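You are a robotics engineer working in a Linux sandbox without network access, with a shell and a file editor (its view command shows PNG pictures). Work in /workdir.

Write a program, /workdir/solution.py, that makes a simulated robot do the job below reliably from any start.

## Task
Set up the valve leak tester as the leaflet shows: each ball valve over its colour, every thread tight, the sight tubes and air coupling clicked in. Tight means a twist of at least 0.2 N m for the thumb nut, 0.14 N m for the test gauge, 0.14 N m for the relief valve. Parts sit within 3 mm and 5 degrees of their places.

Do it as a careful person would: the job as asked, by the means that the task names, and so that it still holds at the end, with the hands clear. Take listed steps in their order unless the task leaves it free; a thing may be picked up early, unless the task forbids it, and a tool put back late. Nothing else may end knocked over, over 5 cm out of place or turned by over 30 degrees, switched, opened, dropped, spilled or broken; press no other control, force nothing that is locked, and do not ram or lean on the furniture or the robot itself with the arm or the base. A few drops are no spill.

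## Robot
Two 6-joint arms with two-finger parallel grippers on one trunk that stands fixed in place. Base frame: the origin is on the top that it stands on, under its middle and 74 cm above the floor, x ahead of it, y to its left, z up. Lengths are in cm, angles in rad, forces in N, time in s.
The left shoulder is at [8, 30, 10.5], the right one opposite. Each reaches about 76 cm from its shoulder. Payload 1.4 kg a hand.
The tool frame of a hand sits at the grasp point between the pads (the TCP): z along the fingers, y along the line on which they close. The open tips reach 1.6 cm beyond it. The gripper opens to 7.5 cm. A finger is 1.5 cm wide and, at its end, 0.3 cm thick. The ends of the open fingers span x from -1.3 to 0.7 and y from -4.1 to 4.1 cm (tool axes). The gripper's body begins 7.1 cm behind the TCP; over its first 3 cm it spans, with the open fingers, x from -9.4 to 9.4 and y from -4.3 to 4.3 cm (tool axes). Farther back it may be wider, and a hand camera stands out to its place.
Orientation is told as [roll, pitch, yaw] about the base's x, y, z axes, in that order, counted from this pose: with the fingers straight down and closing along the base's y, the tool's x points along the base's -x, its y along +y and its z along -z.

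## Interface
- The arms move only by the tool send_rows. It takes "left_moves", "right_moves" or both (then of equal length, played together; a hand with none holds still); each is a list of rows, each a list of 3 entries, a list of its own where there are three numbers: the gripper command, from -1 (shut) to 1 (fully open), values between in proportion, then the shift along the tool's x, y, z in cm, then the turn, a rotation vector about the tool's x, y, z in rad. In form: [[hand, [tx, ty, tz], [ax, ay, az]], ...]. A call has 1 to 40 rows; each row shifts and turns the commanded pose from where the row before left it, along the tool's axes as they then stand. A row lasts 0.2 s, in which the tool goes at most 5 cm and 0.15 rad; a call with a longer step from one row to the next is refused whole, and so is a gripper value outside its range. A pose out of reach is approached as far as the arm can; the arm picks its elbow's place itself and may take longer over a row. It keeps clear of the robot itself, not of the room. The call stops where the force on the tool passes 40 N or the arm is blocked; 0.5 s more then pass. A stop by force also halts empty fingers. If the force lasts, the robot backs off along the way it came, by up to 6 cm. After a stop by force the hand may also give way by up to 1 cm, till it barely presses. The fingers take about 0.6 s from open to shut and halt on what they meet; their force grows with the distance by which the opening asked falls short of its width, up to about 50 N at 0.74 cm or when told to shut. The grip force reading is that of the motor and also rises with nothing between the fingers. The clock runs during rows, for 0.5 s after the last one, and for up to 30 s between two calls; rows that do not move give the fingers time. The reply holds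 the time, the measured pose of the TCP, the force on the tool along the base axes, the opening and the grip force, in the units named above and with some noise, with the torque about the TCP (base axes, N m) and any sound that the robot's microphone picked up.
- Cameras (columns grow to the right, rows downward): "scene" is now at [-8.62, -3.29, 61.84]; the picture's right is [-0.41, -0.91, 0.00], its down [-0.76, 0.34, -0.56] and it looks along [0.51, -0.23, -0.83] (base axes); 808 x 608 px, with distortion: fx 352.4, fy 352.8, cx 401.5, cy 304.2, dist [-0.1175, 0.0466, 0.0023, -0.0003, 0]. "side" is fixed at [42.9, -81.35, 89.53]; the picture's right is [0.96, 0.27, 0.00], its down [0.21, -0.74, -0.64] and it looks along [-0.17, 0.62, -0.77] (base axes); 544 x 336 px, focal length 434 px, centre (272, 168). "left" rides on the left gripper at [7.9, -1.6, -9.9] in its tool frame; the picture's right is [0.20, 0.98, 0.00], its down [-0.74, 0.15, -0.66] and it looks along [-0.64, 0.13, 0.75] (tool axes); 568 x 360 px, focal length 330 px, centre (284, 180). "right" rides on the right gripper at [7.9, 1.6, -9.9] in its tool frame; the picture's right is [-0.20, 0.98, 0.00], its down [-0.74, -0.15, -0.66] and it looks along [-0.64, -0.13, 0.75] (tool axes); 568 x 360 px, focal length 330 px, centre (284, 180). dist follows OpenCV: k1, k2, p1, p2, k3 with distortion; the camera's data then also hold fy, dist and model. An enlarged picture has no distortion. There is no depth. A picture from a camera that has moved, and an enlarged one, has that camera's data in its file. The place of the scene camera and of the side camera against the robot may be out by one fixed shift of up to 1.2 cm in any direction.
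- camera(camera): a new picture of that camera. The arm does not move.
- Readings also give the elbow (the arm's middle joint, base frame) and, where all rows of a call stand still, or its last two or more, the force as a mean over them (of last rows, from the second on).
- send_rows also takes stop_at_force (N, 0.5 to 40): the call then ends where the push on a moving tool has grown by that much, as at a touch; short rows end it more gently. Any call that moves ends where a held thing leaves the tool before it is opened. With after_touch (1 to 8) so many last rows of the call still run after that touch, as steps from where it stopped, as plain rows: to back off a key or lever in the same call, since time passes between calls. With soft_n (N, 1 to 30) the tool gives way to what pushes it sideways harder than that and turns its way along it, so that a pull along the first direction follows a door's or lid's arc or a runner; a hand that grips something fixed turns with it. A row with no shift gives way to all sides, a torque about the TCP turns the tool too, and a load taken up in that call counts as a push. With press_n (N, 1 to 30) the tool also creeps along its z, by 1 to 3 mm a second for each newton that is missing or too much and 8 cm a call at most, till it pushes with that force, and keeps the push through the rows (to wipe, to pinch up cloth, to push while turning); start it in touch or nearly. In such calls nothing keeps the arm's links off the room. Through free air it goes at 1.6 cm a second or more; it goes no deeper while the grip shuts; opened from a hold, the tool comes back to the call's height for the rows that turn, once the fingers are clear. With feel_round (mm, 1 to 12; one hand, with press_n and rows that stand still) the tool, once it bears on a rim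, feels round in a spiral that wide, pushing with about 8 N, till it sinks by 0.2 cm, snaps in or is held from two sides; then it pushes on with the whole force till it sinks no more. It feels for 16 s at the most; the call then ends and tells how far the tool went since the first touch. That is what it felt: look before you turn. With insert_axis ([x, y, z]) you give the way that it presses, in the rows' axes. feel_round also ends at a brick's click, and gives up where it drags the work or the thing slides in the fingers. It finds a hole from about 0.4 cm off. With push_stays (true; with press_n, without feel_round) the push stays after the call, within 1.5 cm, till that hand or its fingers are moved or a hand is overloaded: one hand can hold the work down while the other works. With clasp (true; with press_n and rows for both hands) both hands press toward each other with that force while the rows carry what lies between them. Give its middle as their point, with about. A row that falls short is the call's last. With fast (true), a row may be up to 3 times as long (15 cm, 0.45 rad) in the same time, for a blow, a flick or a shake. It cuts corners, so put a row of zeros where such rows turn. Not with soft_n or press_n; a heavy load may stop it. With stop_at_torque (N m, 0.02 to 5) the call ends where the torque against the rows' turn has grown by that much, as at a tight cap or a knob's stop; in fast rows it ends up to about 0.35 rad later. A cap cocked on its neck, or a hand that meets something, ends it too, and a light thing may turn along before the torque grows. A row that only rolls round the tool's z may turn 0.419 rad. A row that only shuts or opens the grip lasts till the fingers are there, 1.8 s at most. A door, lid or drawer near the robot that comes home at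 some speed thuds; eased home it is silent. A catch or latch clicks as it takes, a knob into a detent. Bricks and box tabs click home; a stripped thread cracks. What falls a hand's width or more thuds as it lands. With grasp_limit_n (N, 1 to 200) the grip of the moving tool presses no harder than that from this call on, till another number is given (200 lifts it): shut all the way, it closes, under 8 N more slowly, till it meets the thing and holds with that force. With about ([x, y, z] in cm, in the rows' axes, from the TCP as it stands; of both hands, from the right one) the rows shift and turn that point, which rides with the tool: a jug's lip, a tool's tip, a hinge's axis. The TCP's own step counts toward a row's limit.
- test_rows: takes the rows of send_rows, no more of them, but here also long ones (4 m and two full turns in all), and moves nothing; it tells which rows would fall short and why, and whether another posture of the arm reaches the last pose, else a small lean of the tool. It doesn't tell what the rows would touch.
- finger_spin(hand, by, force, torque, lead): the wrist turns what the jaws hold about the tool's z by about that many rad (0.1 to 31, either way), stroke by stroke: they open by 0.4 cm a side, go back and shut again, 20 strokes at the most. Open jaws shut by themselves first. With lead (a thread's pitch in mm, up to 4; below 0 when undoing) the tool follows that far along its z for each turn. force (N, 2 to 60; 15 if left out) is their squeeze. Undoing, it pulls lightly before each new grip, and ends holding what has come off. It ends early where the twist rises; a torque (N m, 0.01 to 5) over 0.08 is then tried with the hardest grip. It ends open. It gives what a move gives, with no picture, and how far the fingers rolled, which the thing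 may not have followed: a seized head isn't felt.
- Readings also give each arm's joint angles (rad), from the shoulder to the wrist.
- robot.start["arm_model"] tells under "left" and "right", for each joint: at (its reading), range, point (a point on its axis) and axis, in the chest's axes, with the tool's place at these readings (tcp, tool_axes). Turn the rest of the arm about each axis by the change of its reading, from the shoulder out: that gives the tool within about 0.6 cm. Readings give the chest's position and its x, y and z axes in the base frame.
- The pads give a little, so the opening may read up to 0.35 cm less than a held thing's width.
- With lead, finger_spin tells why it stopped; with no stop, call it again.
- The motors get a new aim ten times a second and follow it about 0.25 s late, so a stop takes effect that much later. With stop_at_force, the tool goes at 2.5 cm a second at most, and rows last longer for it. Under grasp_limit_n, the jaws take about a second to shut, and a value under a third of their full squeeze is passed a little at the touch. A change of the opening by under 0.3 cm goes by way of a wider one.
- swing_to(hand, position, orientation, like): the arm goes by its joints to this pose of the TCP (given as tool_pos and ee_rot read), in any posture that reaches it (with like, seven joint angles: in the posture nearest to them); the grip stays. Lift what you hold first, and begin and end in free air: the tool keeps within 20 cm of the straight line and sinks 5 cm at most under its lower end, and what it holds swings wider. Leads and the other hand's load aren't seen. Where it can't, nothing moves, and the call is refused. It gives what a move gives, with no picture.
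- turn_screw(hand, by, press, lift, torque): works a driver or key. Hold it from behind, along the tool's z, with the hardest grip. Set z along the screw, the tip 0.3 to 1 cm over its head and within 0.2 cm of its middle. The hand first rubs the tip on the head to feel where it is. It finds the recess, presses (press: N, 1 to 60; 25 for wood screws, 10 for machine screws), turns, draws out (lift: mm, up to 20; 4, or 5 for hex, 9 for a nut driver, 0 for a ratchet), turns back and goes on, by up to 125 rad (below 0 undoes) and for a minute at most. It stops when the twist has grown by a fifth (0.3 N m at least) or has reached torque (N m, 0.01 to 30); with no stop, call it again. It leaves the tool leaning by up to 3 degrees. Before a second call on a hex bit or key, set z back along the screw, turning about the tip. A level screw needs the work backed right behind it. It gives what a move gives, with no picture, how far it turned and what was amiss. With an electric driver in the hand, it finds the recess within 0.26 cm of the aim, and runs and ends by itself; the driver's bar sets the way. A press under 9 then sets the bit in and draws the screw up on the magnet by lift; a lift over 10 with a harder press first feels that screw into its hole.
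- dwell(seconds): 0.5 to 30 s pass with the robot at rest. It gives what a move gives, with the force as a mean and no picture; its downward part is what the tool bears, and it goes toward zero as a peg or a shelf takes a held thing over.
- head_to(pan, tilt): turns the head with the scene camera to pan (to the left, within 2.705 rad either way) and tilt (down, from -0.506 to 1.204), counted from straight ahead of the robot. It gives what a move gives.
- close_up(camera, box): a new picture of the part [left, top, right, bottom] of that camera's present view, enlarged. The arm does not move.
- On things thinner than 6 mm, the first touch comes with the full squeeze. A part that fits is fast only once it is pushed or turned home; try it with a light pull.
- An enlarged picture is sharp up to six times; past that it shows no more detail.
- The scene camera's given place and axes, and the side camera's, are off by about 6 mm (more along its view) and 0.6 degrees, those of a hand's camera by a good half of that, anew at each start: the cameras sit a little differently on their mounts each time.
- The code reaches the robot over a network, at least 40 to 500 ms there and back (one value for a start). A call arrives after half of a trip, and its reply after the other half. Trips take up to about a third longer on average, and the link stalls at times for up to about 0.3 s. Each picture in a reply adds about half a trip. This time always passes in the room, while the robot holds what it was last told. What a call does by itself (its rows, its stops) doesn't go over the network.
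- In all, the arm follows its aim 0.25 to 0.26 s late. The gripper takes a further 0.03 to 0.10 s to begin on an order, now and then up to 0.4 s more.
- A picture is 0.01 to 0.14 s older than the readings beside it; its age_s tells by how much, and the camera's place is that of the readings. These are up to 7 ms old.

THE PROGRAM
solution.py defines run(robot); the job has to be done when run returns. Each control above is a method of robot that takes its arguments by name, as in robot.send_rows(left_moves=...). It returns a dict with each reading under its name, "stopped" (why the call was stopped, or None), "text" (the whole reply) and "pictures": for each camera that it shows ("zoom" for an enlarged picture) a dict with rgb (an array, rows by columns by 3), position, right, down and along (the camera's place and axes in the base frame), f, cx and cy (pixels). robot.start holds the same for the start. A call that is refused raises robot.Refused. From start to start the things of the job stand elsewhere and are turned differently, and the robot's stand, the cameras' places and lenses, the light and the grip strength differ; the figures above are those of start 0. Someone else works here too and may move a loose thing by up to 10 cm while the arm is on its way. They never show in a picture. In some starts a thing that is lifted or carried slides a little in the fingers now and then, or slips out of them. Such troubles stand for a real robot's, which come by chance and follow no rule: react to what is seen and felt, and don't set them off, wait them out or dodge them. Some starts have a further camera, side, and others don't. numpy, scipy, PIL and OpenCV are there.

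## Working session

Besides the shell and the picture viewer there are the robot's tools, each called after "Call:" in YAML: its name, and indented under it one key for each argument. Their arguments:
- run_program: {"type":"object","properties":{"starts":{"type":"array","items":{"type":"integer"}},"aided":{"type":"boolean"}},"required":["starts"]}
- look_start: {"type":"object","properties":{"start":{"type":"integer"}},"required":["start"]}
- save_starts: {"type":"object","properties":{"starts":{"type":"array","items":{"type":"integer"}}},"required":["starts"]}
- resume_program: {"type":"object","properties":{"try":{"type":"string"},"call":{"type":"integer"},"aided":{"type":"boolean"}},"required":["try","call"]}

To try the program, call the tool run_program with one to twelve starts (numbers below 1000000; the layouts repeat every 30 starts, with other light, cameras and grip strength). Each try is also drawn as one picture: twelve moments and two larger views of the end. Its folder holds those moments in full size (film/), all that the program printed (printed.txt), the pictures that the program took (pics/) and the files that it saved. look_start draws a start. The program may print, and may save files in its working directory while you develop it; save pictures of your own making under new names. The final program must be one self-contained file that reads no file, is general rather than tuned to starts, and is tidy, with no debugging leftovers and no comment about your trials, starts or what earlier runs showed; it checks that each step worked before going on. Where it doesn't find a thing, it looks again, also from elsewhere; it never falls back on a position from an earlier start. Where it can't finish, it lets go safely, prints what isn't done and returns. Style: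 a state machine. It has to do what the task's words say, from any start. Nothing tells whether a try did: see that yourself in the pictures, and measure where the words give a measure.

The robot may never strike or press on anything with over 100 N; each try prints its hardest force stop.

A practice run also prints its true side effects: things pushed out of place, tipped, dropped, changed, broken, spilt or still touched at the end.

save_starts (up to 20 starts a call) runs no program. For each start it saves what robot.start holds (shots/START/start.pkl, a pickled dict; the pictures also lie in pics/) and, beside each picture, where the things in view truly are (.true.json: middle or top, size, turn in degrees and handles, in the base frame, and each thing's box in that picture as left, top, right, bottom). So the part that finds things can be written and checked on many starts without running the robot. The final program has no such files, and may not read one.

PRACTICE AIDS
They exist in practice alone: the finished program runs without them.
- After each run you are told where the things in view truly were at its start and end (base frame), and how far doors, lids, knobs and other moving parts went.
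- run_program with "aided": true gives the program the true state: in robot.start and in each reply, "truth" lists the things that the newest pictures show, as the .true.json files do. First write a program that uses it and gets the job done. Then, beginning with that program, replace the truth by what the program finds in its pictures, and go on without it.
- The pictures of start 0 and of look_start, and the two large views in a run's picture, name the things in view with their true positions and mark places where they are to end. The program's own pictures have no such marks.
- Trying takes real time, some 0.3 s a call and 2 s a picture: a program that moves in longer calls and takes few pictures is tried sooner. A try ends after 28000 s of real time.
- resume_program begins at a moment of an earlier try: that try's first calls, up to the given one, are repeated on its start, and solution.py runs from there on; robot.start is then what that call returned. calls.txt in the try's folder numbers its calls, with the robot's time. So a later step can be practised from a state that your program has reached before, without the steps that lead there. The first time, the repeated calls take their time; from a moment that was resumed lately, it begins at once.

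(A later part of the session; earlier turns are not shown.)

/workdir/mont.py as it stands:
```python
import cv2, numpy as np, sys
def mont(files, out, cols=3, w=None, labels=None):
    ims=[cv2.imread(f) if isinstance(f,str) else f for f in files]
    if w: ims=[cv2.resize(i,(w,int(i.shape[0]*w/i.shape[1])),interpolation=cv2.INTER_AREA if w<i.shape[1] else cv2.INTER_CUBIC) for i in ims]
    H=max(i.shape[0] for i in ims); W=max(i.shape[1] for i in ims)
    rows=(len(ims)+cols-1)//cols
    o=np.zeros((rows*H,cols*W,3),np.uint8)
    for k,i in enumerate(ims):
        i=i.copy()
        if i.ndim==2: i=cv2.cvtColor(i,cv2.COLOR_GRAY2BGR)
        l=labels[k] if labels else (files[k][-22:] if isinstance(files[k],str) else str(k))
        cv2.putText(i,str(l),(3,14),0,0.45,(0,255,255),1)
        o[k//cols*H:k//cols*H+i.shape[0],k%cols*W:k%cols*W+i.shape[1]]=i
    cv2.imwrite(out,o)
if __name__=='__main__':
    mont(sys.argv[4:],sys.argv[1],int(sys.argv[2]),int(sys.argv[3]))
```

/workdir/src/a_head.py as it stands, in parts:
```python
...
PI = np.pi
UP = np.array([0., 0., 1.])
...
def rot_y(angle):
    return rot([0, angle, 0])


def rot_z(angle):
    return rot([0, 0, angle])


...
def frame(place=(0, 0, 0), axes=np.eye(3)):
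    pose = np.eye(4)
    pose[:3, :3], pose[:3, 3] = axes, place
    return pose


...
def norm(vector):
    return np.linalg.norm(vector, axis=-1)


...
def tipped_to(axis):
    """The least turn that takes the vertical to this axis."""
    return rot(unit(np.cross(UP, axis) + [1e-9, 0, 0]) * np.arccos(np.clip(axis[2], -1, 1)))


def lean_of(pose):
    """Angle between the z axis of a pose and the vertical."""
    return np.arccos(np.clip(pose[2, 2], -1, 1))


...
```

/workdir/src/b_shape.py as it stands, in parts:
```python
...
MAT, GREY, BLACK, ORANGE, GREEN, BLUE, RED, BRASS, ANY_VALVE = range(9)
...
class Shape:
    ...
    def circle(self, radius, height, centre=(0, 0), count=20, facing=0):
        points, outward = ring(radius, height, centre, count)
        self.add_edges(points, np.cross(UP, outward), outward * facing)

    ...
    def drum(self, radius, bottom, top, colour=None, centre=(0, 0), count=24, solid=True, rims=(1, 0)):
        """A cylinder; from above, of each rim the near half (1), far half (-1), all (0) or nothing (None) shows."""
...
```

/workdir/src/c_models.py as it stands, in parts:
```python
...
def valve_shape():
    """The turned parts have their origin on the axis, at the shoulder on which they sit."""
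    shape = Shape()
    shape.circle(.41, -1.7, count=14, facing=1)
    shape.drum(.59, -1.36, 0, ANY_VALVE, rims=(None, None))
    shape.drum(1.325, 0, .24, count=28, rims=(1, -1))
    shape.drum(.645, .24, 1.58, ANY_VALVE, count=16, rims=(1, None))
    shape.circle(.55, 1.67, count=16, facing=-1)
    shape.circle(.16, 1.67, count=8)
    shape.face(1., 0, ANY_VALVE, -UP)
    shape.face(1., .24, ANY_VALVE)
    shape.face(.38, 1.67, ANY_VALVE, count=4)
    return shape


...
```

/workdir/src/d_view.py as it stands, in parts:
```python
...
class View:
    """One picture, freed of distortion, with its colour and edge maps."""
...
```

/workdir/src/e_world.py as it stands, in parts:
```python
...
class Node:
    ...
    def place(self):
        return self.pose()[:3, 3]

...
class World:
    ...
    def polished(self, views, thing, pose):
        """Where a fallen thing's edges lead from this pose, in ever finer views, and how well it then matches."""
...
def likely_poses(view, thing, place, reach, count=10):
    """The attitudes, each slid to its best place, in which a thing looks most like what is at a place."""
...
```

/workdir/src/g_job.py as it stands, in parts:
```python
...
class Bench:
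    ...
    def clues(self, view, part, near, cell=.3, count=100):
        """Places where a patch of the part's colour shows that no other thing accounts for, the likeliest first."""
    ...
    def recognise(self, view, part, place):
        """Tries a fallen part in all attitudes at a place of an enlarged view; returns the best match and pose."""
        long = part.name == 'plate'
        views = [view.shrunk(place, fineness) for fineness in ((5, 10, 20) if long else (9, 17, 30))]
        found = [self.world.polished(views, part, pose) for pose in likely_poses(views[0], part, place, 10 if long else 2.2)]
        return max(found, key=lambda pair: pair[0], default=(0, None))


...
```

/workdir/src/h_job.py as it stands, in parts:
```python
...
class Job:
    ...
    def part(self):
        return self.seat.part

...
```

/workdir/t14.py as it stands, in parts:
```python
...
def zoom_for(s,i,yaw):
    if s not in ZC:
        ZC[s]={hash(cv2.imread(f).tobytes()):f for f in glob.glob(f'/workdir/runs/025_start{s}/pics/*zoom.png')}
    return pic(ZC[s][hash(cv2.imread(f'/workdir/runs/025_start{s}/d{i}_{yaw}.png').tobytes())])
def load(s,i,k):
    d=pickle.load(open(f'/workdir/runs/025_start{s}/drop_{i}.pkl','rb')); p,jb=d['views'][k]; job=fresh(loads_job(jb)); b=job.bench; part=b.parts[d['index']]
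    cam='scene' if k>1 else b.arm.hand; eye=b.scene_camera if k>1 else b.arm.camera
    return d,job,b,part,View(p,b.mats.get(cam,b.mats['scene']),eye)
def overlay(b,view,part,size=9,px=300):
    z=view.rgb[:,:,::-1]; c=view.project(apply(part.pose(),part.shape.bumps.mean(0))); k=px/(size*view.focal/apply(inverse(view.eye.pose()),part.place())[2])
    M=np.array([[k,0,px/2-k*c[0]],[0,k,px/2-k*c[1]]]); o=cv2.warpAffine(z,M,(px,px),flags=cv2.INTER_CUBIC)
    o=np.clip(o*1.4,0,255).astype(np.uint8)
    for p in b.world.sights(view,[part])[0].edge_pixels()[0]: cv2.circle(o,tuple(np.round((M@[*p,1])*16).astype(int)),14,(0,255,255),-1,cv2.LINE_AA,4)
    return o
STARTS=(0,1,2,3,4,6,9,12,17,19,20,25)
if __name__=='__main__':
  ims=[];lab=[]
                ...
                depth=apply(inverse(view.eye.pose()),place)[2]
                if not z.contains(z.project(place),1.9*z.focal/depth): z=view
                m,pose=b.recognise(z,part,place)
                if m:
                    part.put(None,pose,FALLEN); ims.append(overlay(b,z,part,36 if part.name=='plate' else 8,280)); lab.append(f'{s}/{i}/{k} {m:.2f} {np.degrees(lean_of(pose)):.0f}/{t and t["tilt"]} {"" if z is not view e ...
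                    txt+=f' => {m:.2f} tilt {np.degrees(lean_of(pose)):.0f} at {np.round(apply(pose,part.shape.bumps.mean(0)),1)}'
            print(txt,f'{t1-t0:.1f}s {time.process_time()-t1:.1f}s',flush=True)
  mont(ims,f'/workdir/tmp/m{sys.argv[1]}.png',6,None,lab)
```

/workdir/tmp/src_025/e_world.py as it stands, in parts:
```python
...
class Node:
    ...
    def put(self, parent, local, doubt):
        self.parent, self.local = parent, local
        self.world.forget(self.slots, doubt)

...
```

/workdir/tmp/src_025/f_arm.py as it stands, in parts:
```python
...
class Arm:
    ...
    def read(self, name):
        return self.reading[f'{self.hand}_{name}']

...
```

View /workdir/tmp/m0.png

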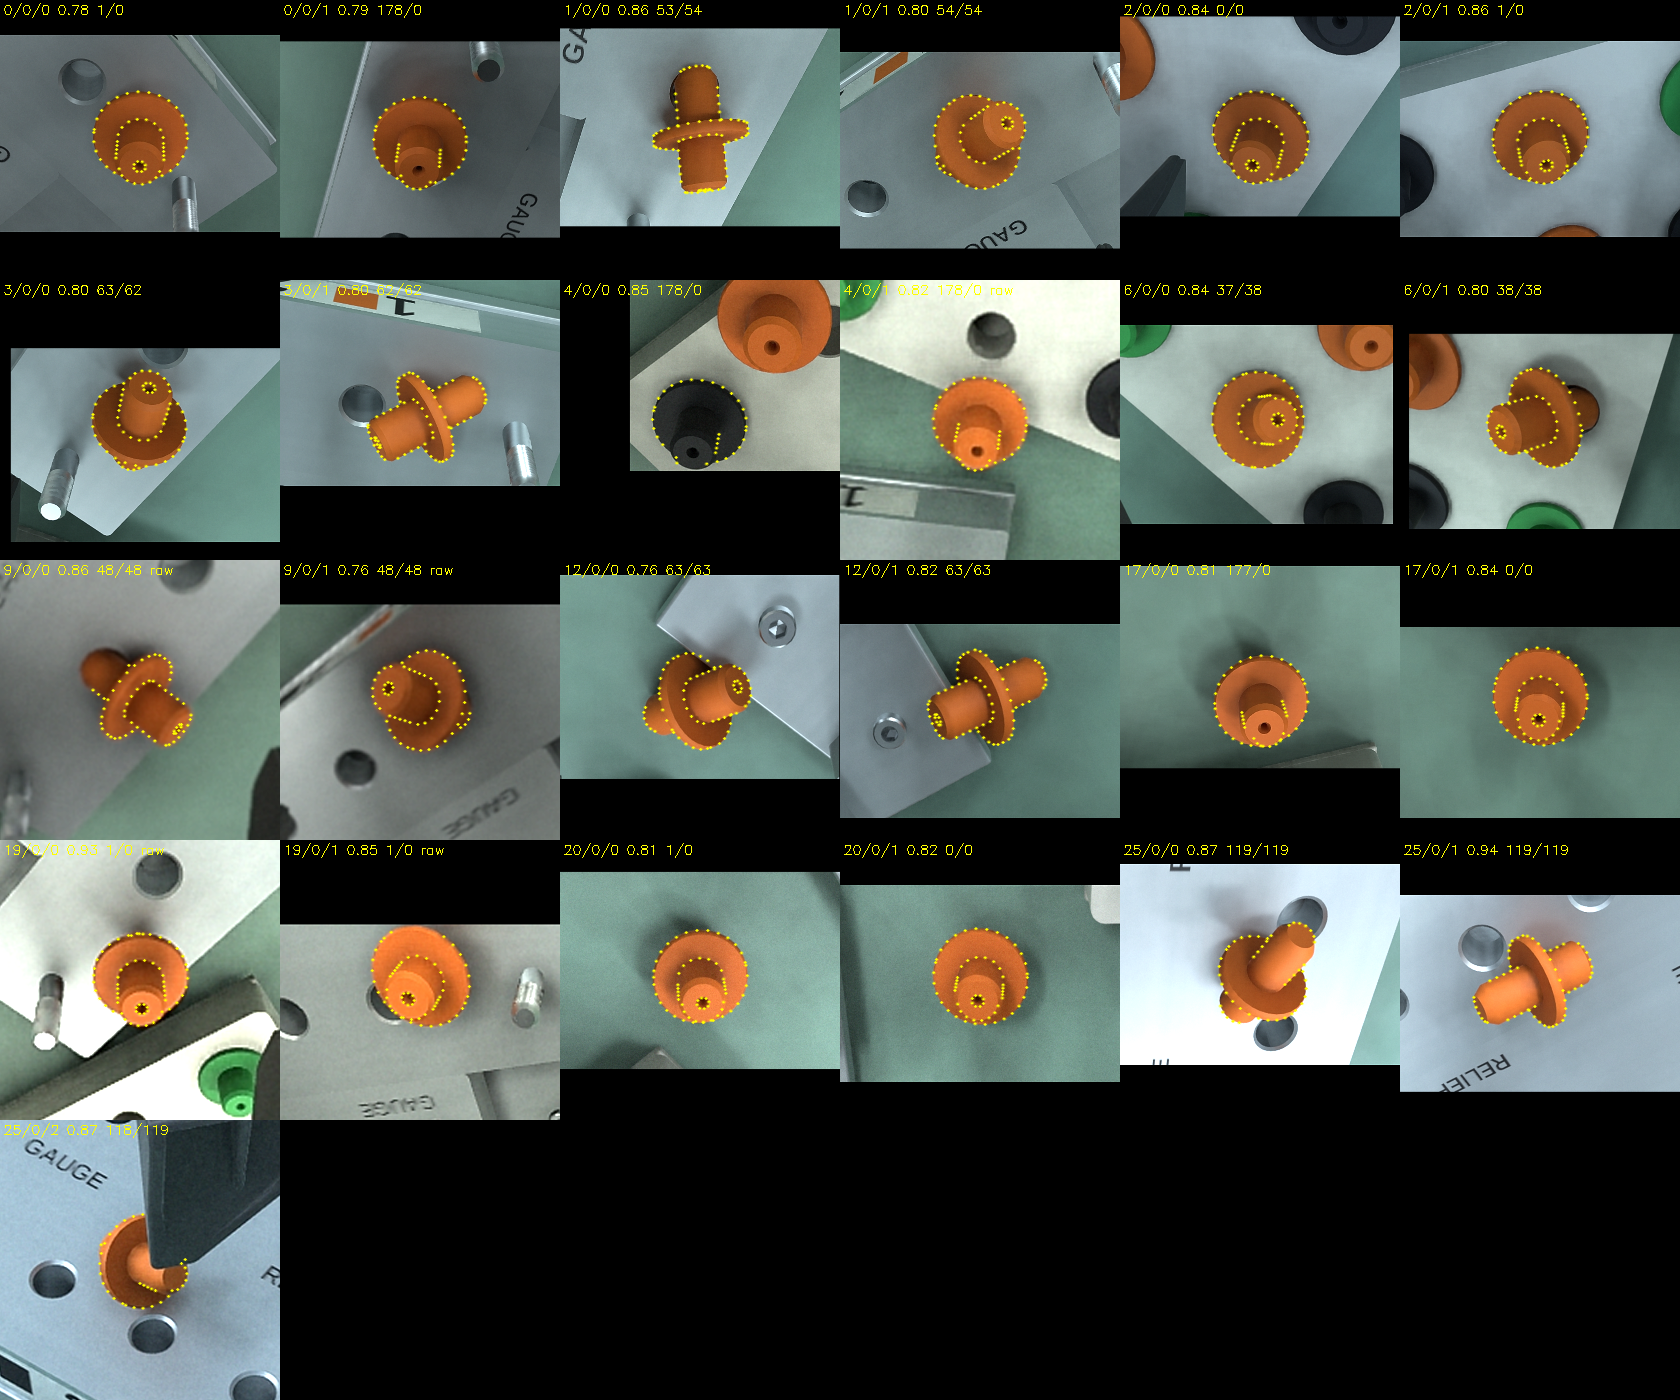

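View /workdir/tmp/m5.png

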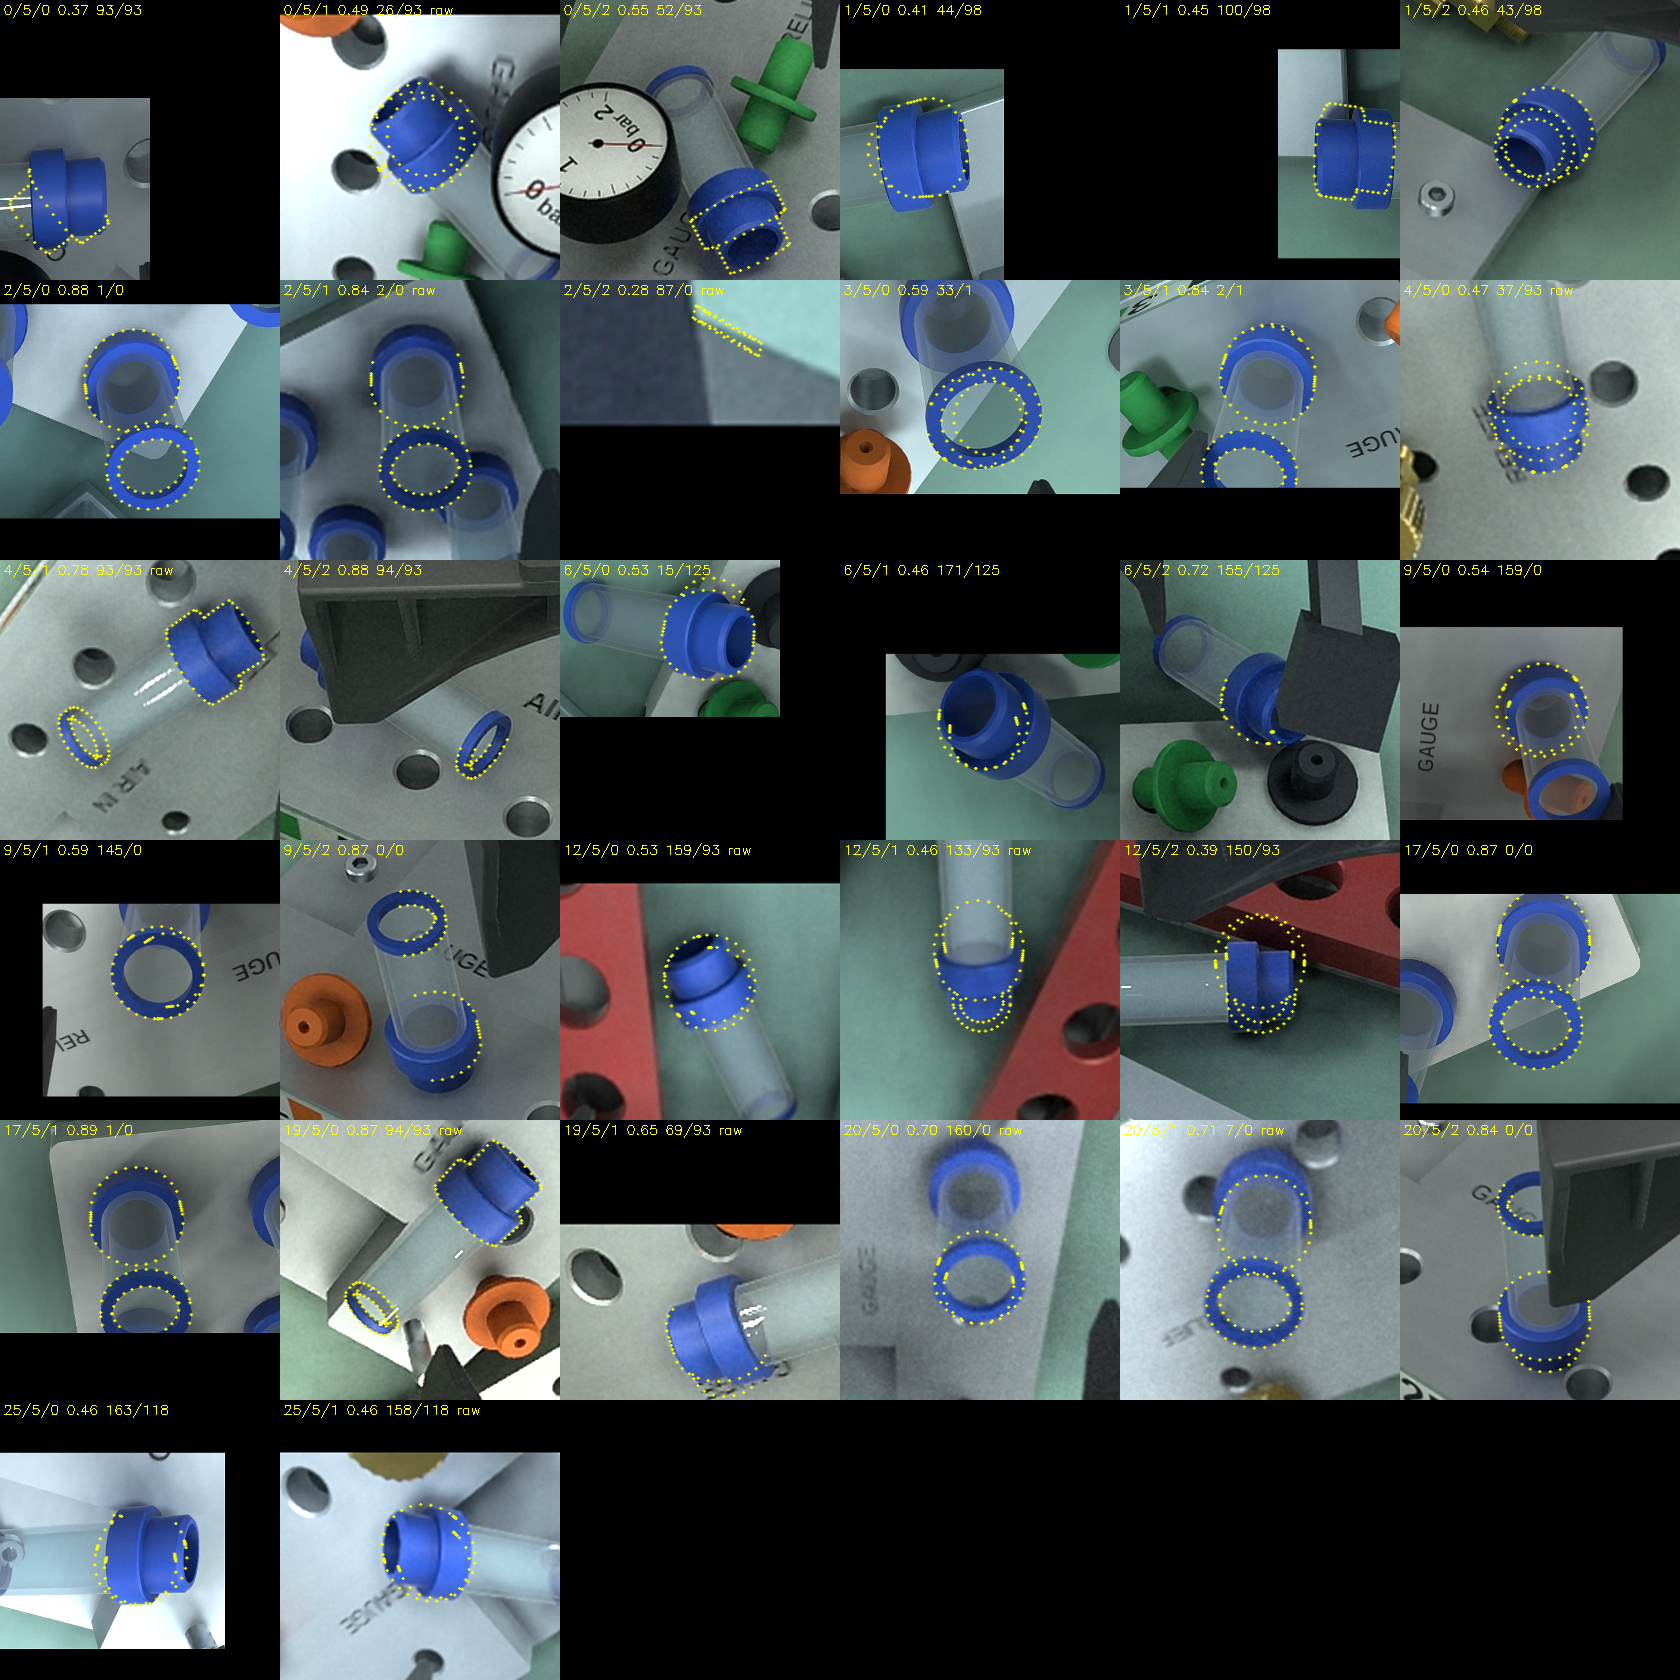

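```bash
cd /workdir && python3 - <<'E'
p='src/c_models.py'; s=open(p).read()
s=s.replace("shape.drum(.59, -1.36, 0, ANY_VALVE, rims=(None, None))","shape.drum(.59, -1.36, 0, ANY_VALVE, count=16, rims=(None, 1))")
s=s.replace("shape.circle(.16, 1.67, count=8)","shape.circle(.16, 1.67, count=12)")
open(p,'w').write(s)
p='src/g_job.py'; s=open(p).read()
s=s.replace('''        found = [self.world.polished(views, part, pose) for pose in likely_poses(views[0], part, place, 10 if long else 2.2)]
        return max(found, key=lambda pair: pair[0], default=(0, None))
''','''        reach = 10 if long else 1.2 + .4 * np.ptp(part.shape.bumps[:, 2])
        found = [self.world.polished(views, part, pose) for pose in likely_poses(views[0], part, place, reach)]
        others = np.array([other.place() for other in self.parts if other is not part and other.name != 'plate'])
        return max((pair for pair in found if long or norm(others - pair[1][:3, 3]).min() > 1.4),
                   key=lambda pair: pair[0], default=(0, None))
''')
open(p,'w').write(s)
p='t14.py'; s=open(p).read()
s=s.replace("    cam='scene' if","    part.shape.spots[part.shape.spots[:,6]==ANY_VALVE,6]=part.colour\n    cam='scene' if")
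s=s.replace("1.9*z.focal/depth)","1.9*z.focal/depth) or k<2 and part.name=='tube'")
s=s.replace("cl[:4])","cl[:3])").replace("8,280)","8,210)").replace(".png',6,",".png',8,")
open(p,'w').write(s)
E
cat > par.sh <<'E'
#!/bin/bash
# par.sh script args... : runs the script once per arg, two at a time
s=$1; shift; printf '%s\n' "$@" | OMP_NUM_THREADS=1 OPENBLAS_NUM_THREADS=1 xargs -P2 -I{} sh -c "python3 $s {} > tmp/o{}.txt 2>&1"
E
chmod +x par.sh; time ./par.sh t14.py 0 5 3 7 1 2; for i in 0 3 7 5; do grep "=>" tmp/o$i.txt | sed -e 's/truth (\[[^]]*\], /T/; s/clues.*=>//; s/ at .*//' | tr '\n' ';'; echo; done
```

```text
0 0 0 T0)  0.79 tilt 0;0 0 1 T0)  0.77 tilt 179;1 0 0 T54)  0.86 tilt 53;1 0 1 T54)  0.81 tilt 54;1 0 2 T54)  0.27 tilt 35;2 0 0 T0)  0.85 tilt 0;2 0 1 T0)  0.86 tilt 1;3 0 0 T62)  0.80 tilt 63;3 0 1 T62)  0.76 tilt 62;4 0 0 T0)  0.79 tilt 0;4 0 1 T0)  0.79 tilt 178;6 0 0 T38)  0.85 tilt 37;6 0 1 T38)  0.81 tilt 38;9 0 0 T48)  0.86 tilt 48;9 0 1 T48)  0.77 tilt 48;12 0 0 T63)  0.75 tilt 63;12 0 1 T63)  0.80 tilt 63;17 0 0 T0)  0.79 tilt 177;17 0 1 T0)  0.84 tilt 0;19 0 0 T0)  0.94 tilt 0;19 0 1 T0)  0.84 tilt 1;20 0 0 T0)  0.82 tilt 1;20 0 1 T0)  0.82 tilt 0;25 0 0 T119)  0.87 tilt 119;25 0 1 T119)  0.93 tilt 119;25 0 2 T119)  0.86 tilt 119;
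0 3 0 T119)  0.83 tilt 118;0 3 1 T119)  0.86 tilt 120;0 3 2 T119)  0.84 tilt 119;1 3 0 T110)  0.90 tilt 111;1 3 1 T110)  0.88 tilt 110;1 3 2 T110)  0.83 tilt 110;2 3 0 T119)  0.87 tilt 119;2 3 1 T119)  0.87 tilt 119;3 3 0 T87)  0.91 tilt 88;3 3 1 T87)  0.75 tilt 87;4 3 0 T0)  0.87 tilt 1;4 3 1 T0)  0.84 tilt 1;6 3 0 T47)  0.74 tilt 46;6 3 1 T47)  0.79 tilt 47;9 3 0 T0)  0.80 tilt 175;9 3 1 T0)  0.76 tilt 1;12 3 0 T62)  0.90 tilt 61;12 3 1 T62)  0.80 tilt 63;12 3 2 T62)  0.90 tilt 62;17 3 0 T62)  0.80 tilt 105;17 3 1 T62)  0.85 tilt 119;19 3 0 T119)  0.89 tilt 119;19 3 1 T119)  0.91 tilt 118;20 3 0 T62)  0.41 tilt 141;20 3 1 T62)  0.86 tilt 61;25 3 0 T62)  0.63 tilt 109;25 3 1 T62)  0.89 tilt 61;
0 7 0 T0)  0.83 tilt 0;0 7 1 T0)  0.79 tilt 1;1 7 0 T62)  0.87 tilt 62;1 7 1 T62)  0.76 tilt 62;1 7 2 T62)  0.56 tilt 114;2 7 0 T9)  0.89 tilt 9;2 7 1 T9)  0.81 tilt 8;3 7 0 T119)  0.92 tilt 119;3 7 1 T119)  0.90 tilt 118;3 7 2 T119)  0.36 tilt 124;4 7 0 T62)  0.80 tilt 62;4 7 1 T62)  0.80 tilt 62;4 7 2 T62)  0.81 tilt 118;6 7 0 T0)  0.85 tilt 0;6 7 1 T0)  0.77 tilt 1;6 7 2 T0)  0.79 tilt 1;9 7 0 T62)  0.91 tilt 60;9 7 1 T62)  0.81 tilt 62;12 7 0 T62)  0.65 tilt 117;12 7 1 T62)  0.95 tilt 61;12 7 2 T62)  0.82 tilt 95;17 7 0 T0)  0.90 tilt 1;17 7 1 T0)  0.85 tilt 1;19 7 0 T119)  0.84 tilt 121;19 7 1 T119)  0.83 tilt 119;19 7 2 T119)  0.89 tilt 119;20 7 0 T0)  0.84 tilt 0;20 7 1 T0)  0.69 tilt 1;25 7 0 T55)  0.88 tilt 55;25 7 1 T55)  0.79 tilt 55;25 7 2 T55)  0.91 tilt 54;
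0 5 0 T93)  0.74 tilt 94;0 5 1 T93)  0.49 tilt 26;0 5 2 T93)  0.55 tilt 52;1 5 0 T98)  0.79 tilt 99;1 5 1 T98)  0.78 tilt 99;1 5 2 T98)  0.46 tilt 43;2 5 0 T0)  0.93 tilt 0;2 5 1 T0)  0.84 tilt 2;2 5 2 T0)  0.28 tilt 87;3 5 0 T1)  0.78 tilt 144;3 5 1 T1)  0.78 tilt 4;4 5 0 T93)  0.70 tilt 137;4 5 1 T93)  0.78 tilt 93;4 5 2 T93)  0.88 tilt 94;6 5 0 T125)  0.63 tilt 152;6 5 1 T125)  0.62 tilt 33;6 5 2 T125)  0.72 tilt 155;9 5 0 T0)  0.68 tilt 4;9 5 1 T0)  0.66 tilt 170;9 5 2 T0)  0.87 tilt 0;12 5 0 T93)  0.53 tilt 159;12 5 1 T93)  0.47 tilt 118;12 5 2 T93)  0.82 tilt 90;17 5 0 T0)  0.91 tilt 1;17 5 1 T0)  0.91 tilt 1;19 5 0 T93)  0.87 tilt 94;19 5 1 T93)  0.83 tilt 96;20 5 0 T0)  0.74 tilt 141;20 5 1 T0)  0.71 tilt 7;20 5 2 T0)  0.84 tilt 0;25 5 0 T118)  0.86 tilt 117;25 5 1 T118)  0.46 tilt 158;
real	3m6.309s
user	5m29.922s
sys	0m4.574s
```

```bash
cd /workdir && python3 - <<'E'
import cv2,numpy as np
cv2.imwrite('tmp/m.png',np.vstack([cv2.imread(f'tmp/m{i}.png') for i in (1,2)]))
E
```

```text
(no output)
```

View /workdir/tmp/m.png

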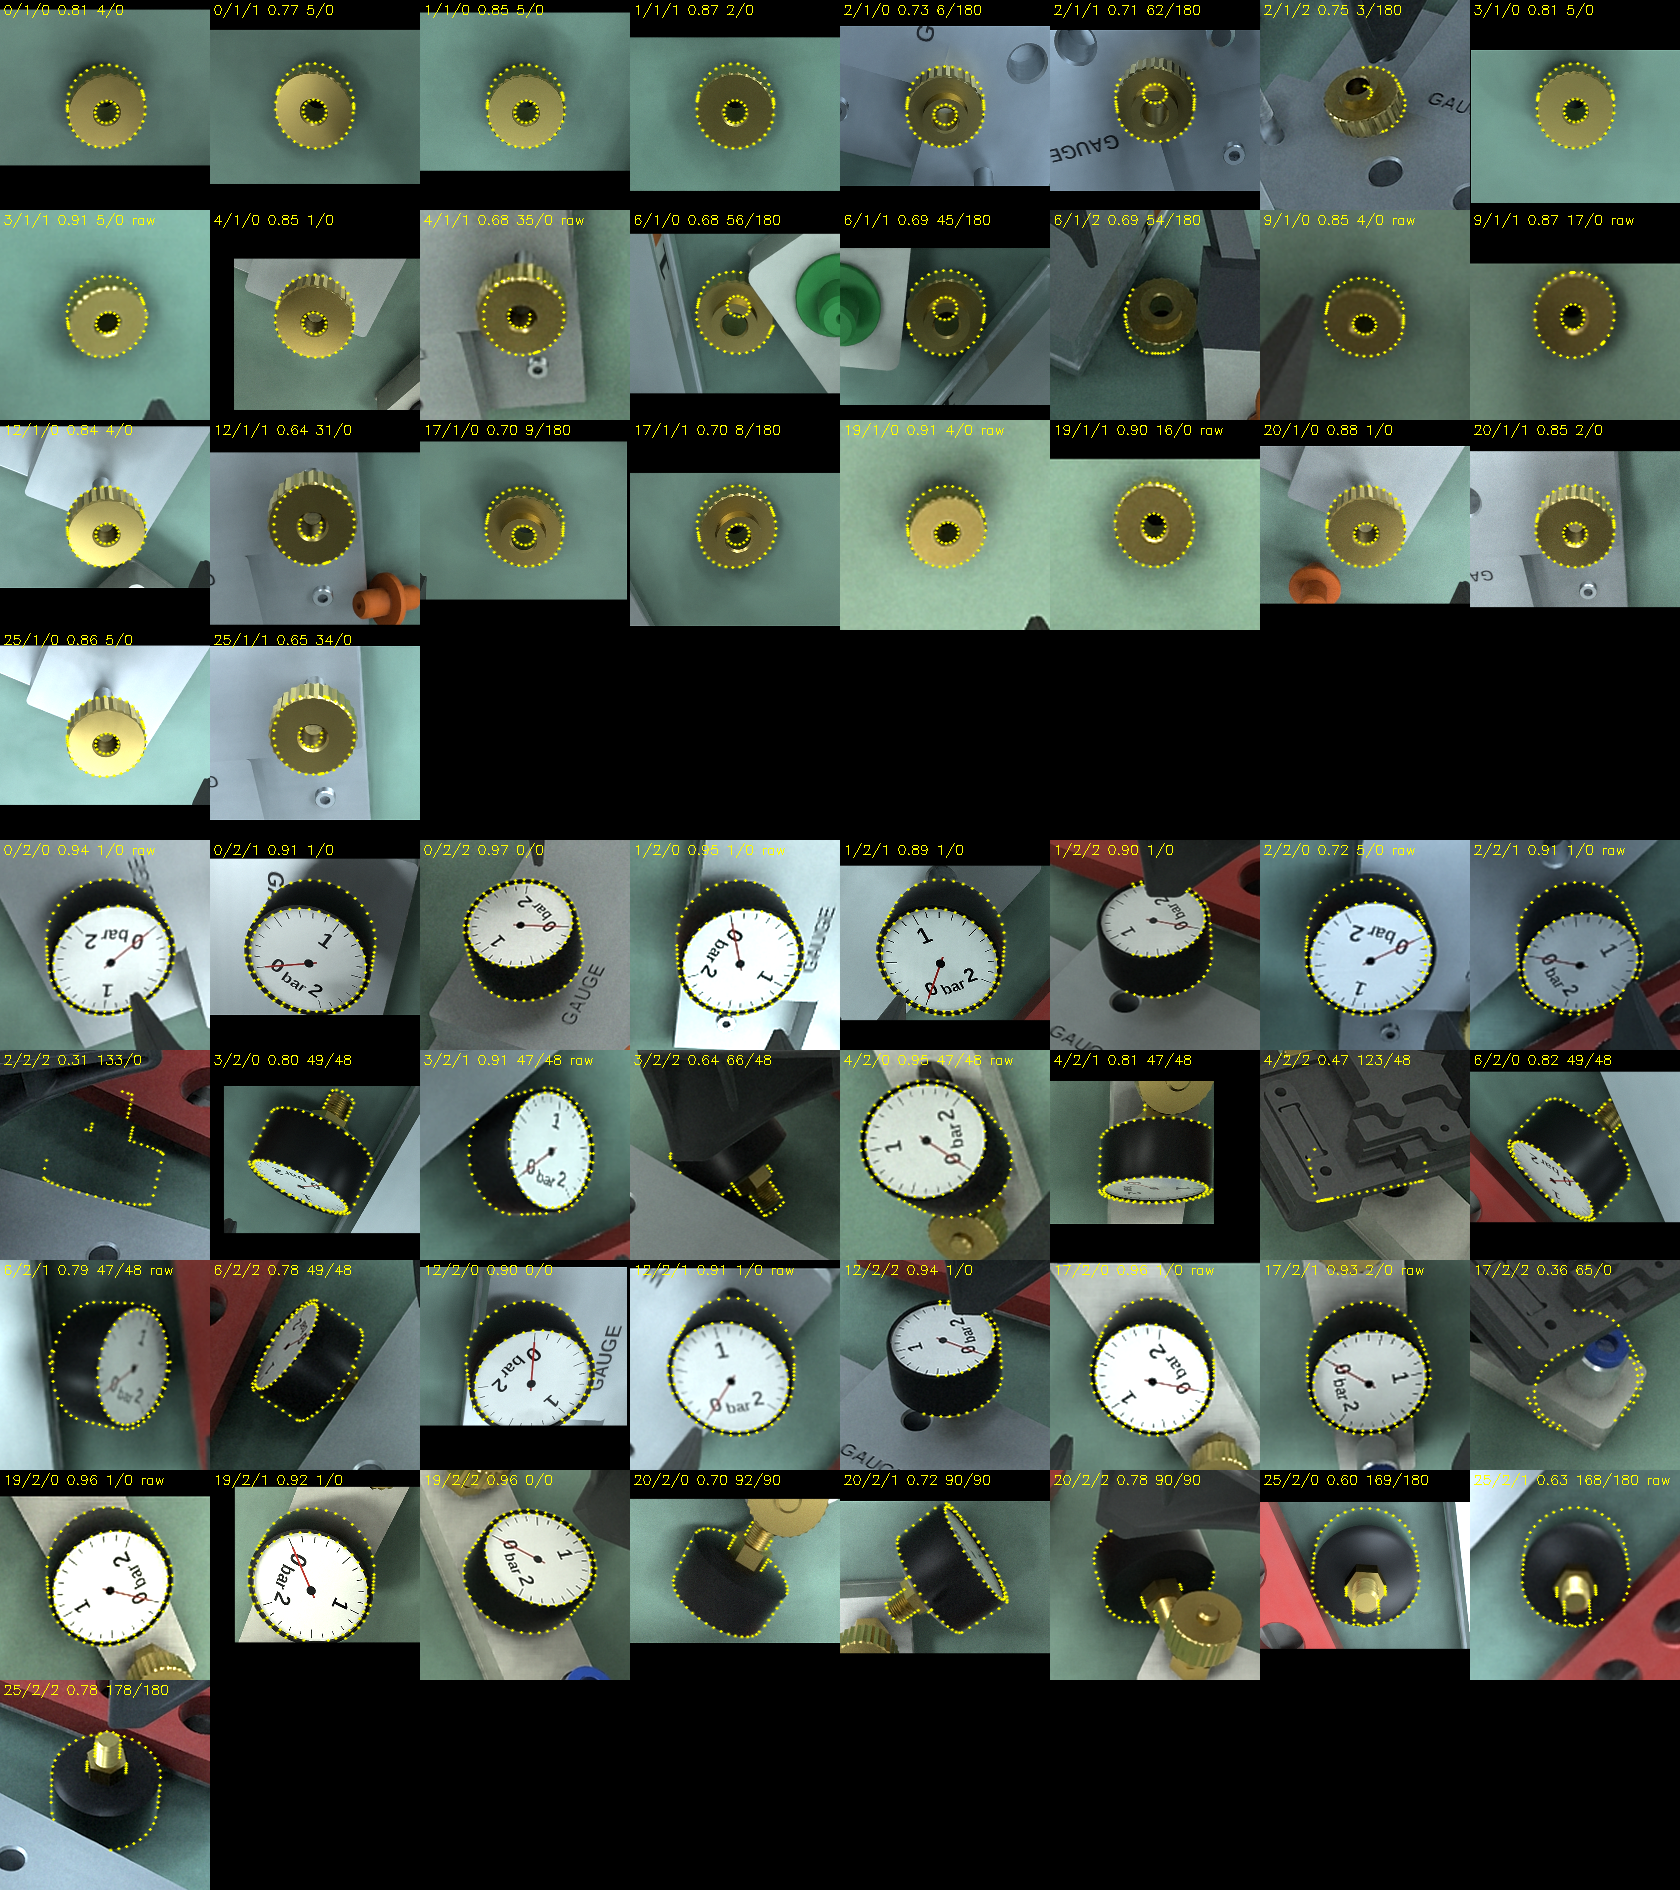

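```bash
cd /workdir && cat > t15.py <<'E'
exec(open('/workdir/t14.py').read().split("if __name__")[0])
import __main__
ims=[];lab=[]
cases=eval(sys.argv[1])
for s,i,k,tilt in cases:
    d,job,b,part,view=load(s,i,k); cl=b.clues(view,part,d['at']); t=d['truth']
    place=min((p for v,p in cl),key=lambda p:norm(p[:2]-t['centre'][:2])) if t else cl[0][1]
    z=View(zoom_for(s,i,(1.2,-1.2)[k]) if k<2 else d['views'][3][0],view.mat,view.eye)
    att=attitudes
    def attitudes(thing,place): return [frame(place-a*thing.shape.spots[:,2].mean(),tipped_to(a)) for y in np.arange(48)*PI/24 for a in [rot_z(y)@rot_y(np.radians(tilt))@UP]]
    FALLEN=(1.5,1.5,1,.01,.01,.2 if 10<tilt<170 else .01)
    m,pose=b.recognise(z,part,place); attitudes=att
    if not m: continue
    part.put(None,pose,FALLEN); ims.append(overlay(b,z,part,{'nut':4,'tube':7.5}.get(part.name,5.5),420)); lab.append(f'{s}/{i}/{k} {m:.2f} {np.degrees(lean_of(pose)):.0f}')
mont(ims,'/workdir/tmp/m.png',4,None,lab)
E
python3 t15.py "[(2,1,0,180),(2,1,1,180),(6,1,0,180),(17,1,1,180),(12,1,1,0),(25,2,0,180),(25,2,2,180),(1,4,1,71),(6,4,1,180),(12,6,2,90),(20,6,2,90),(12,5,2,93)]"
```

```text
(no output)
```

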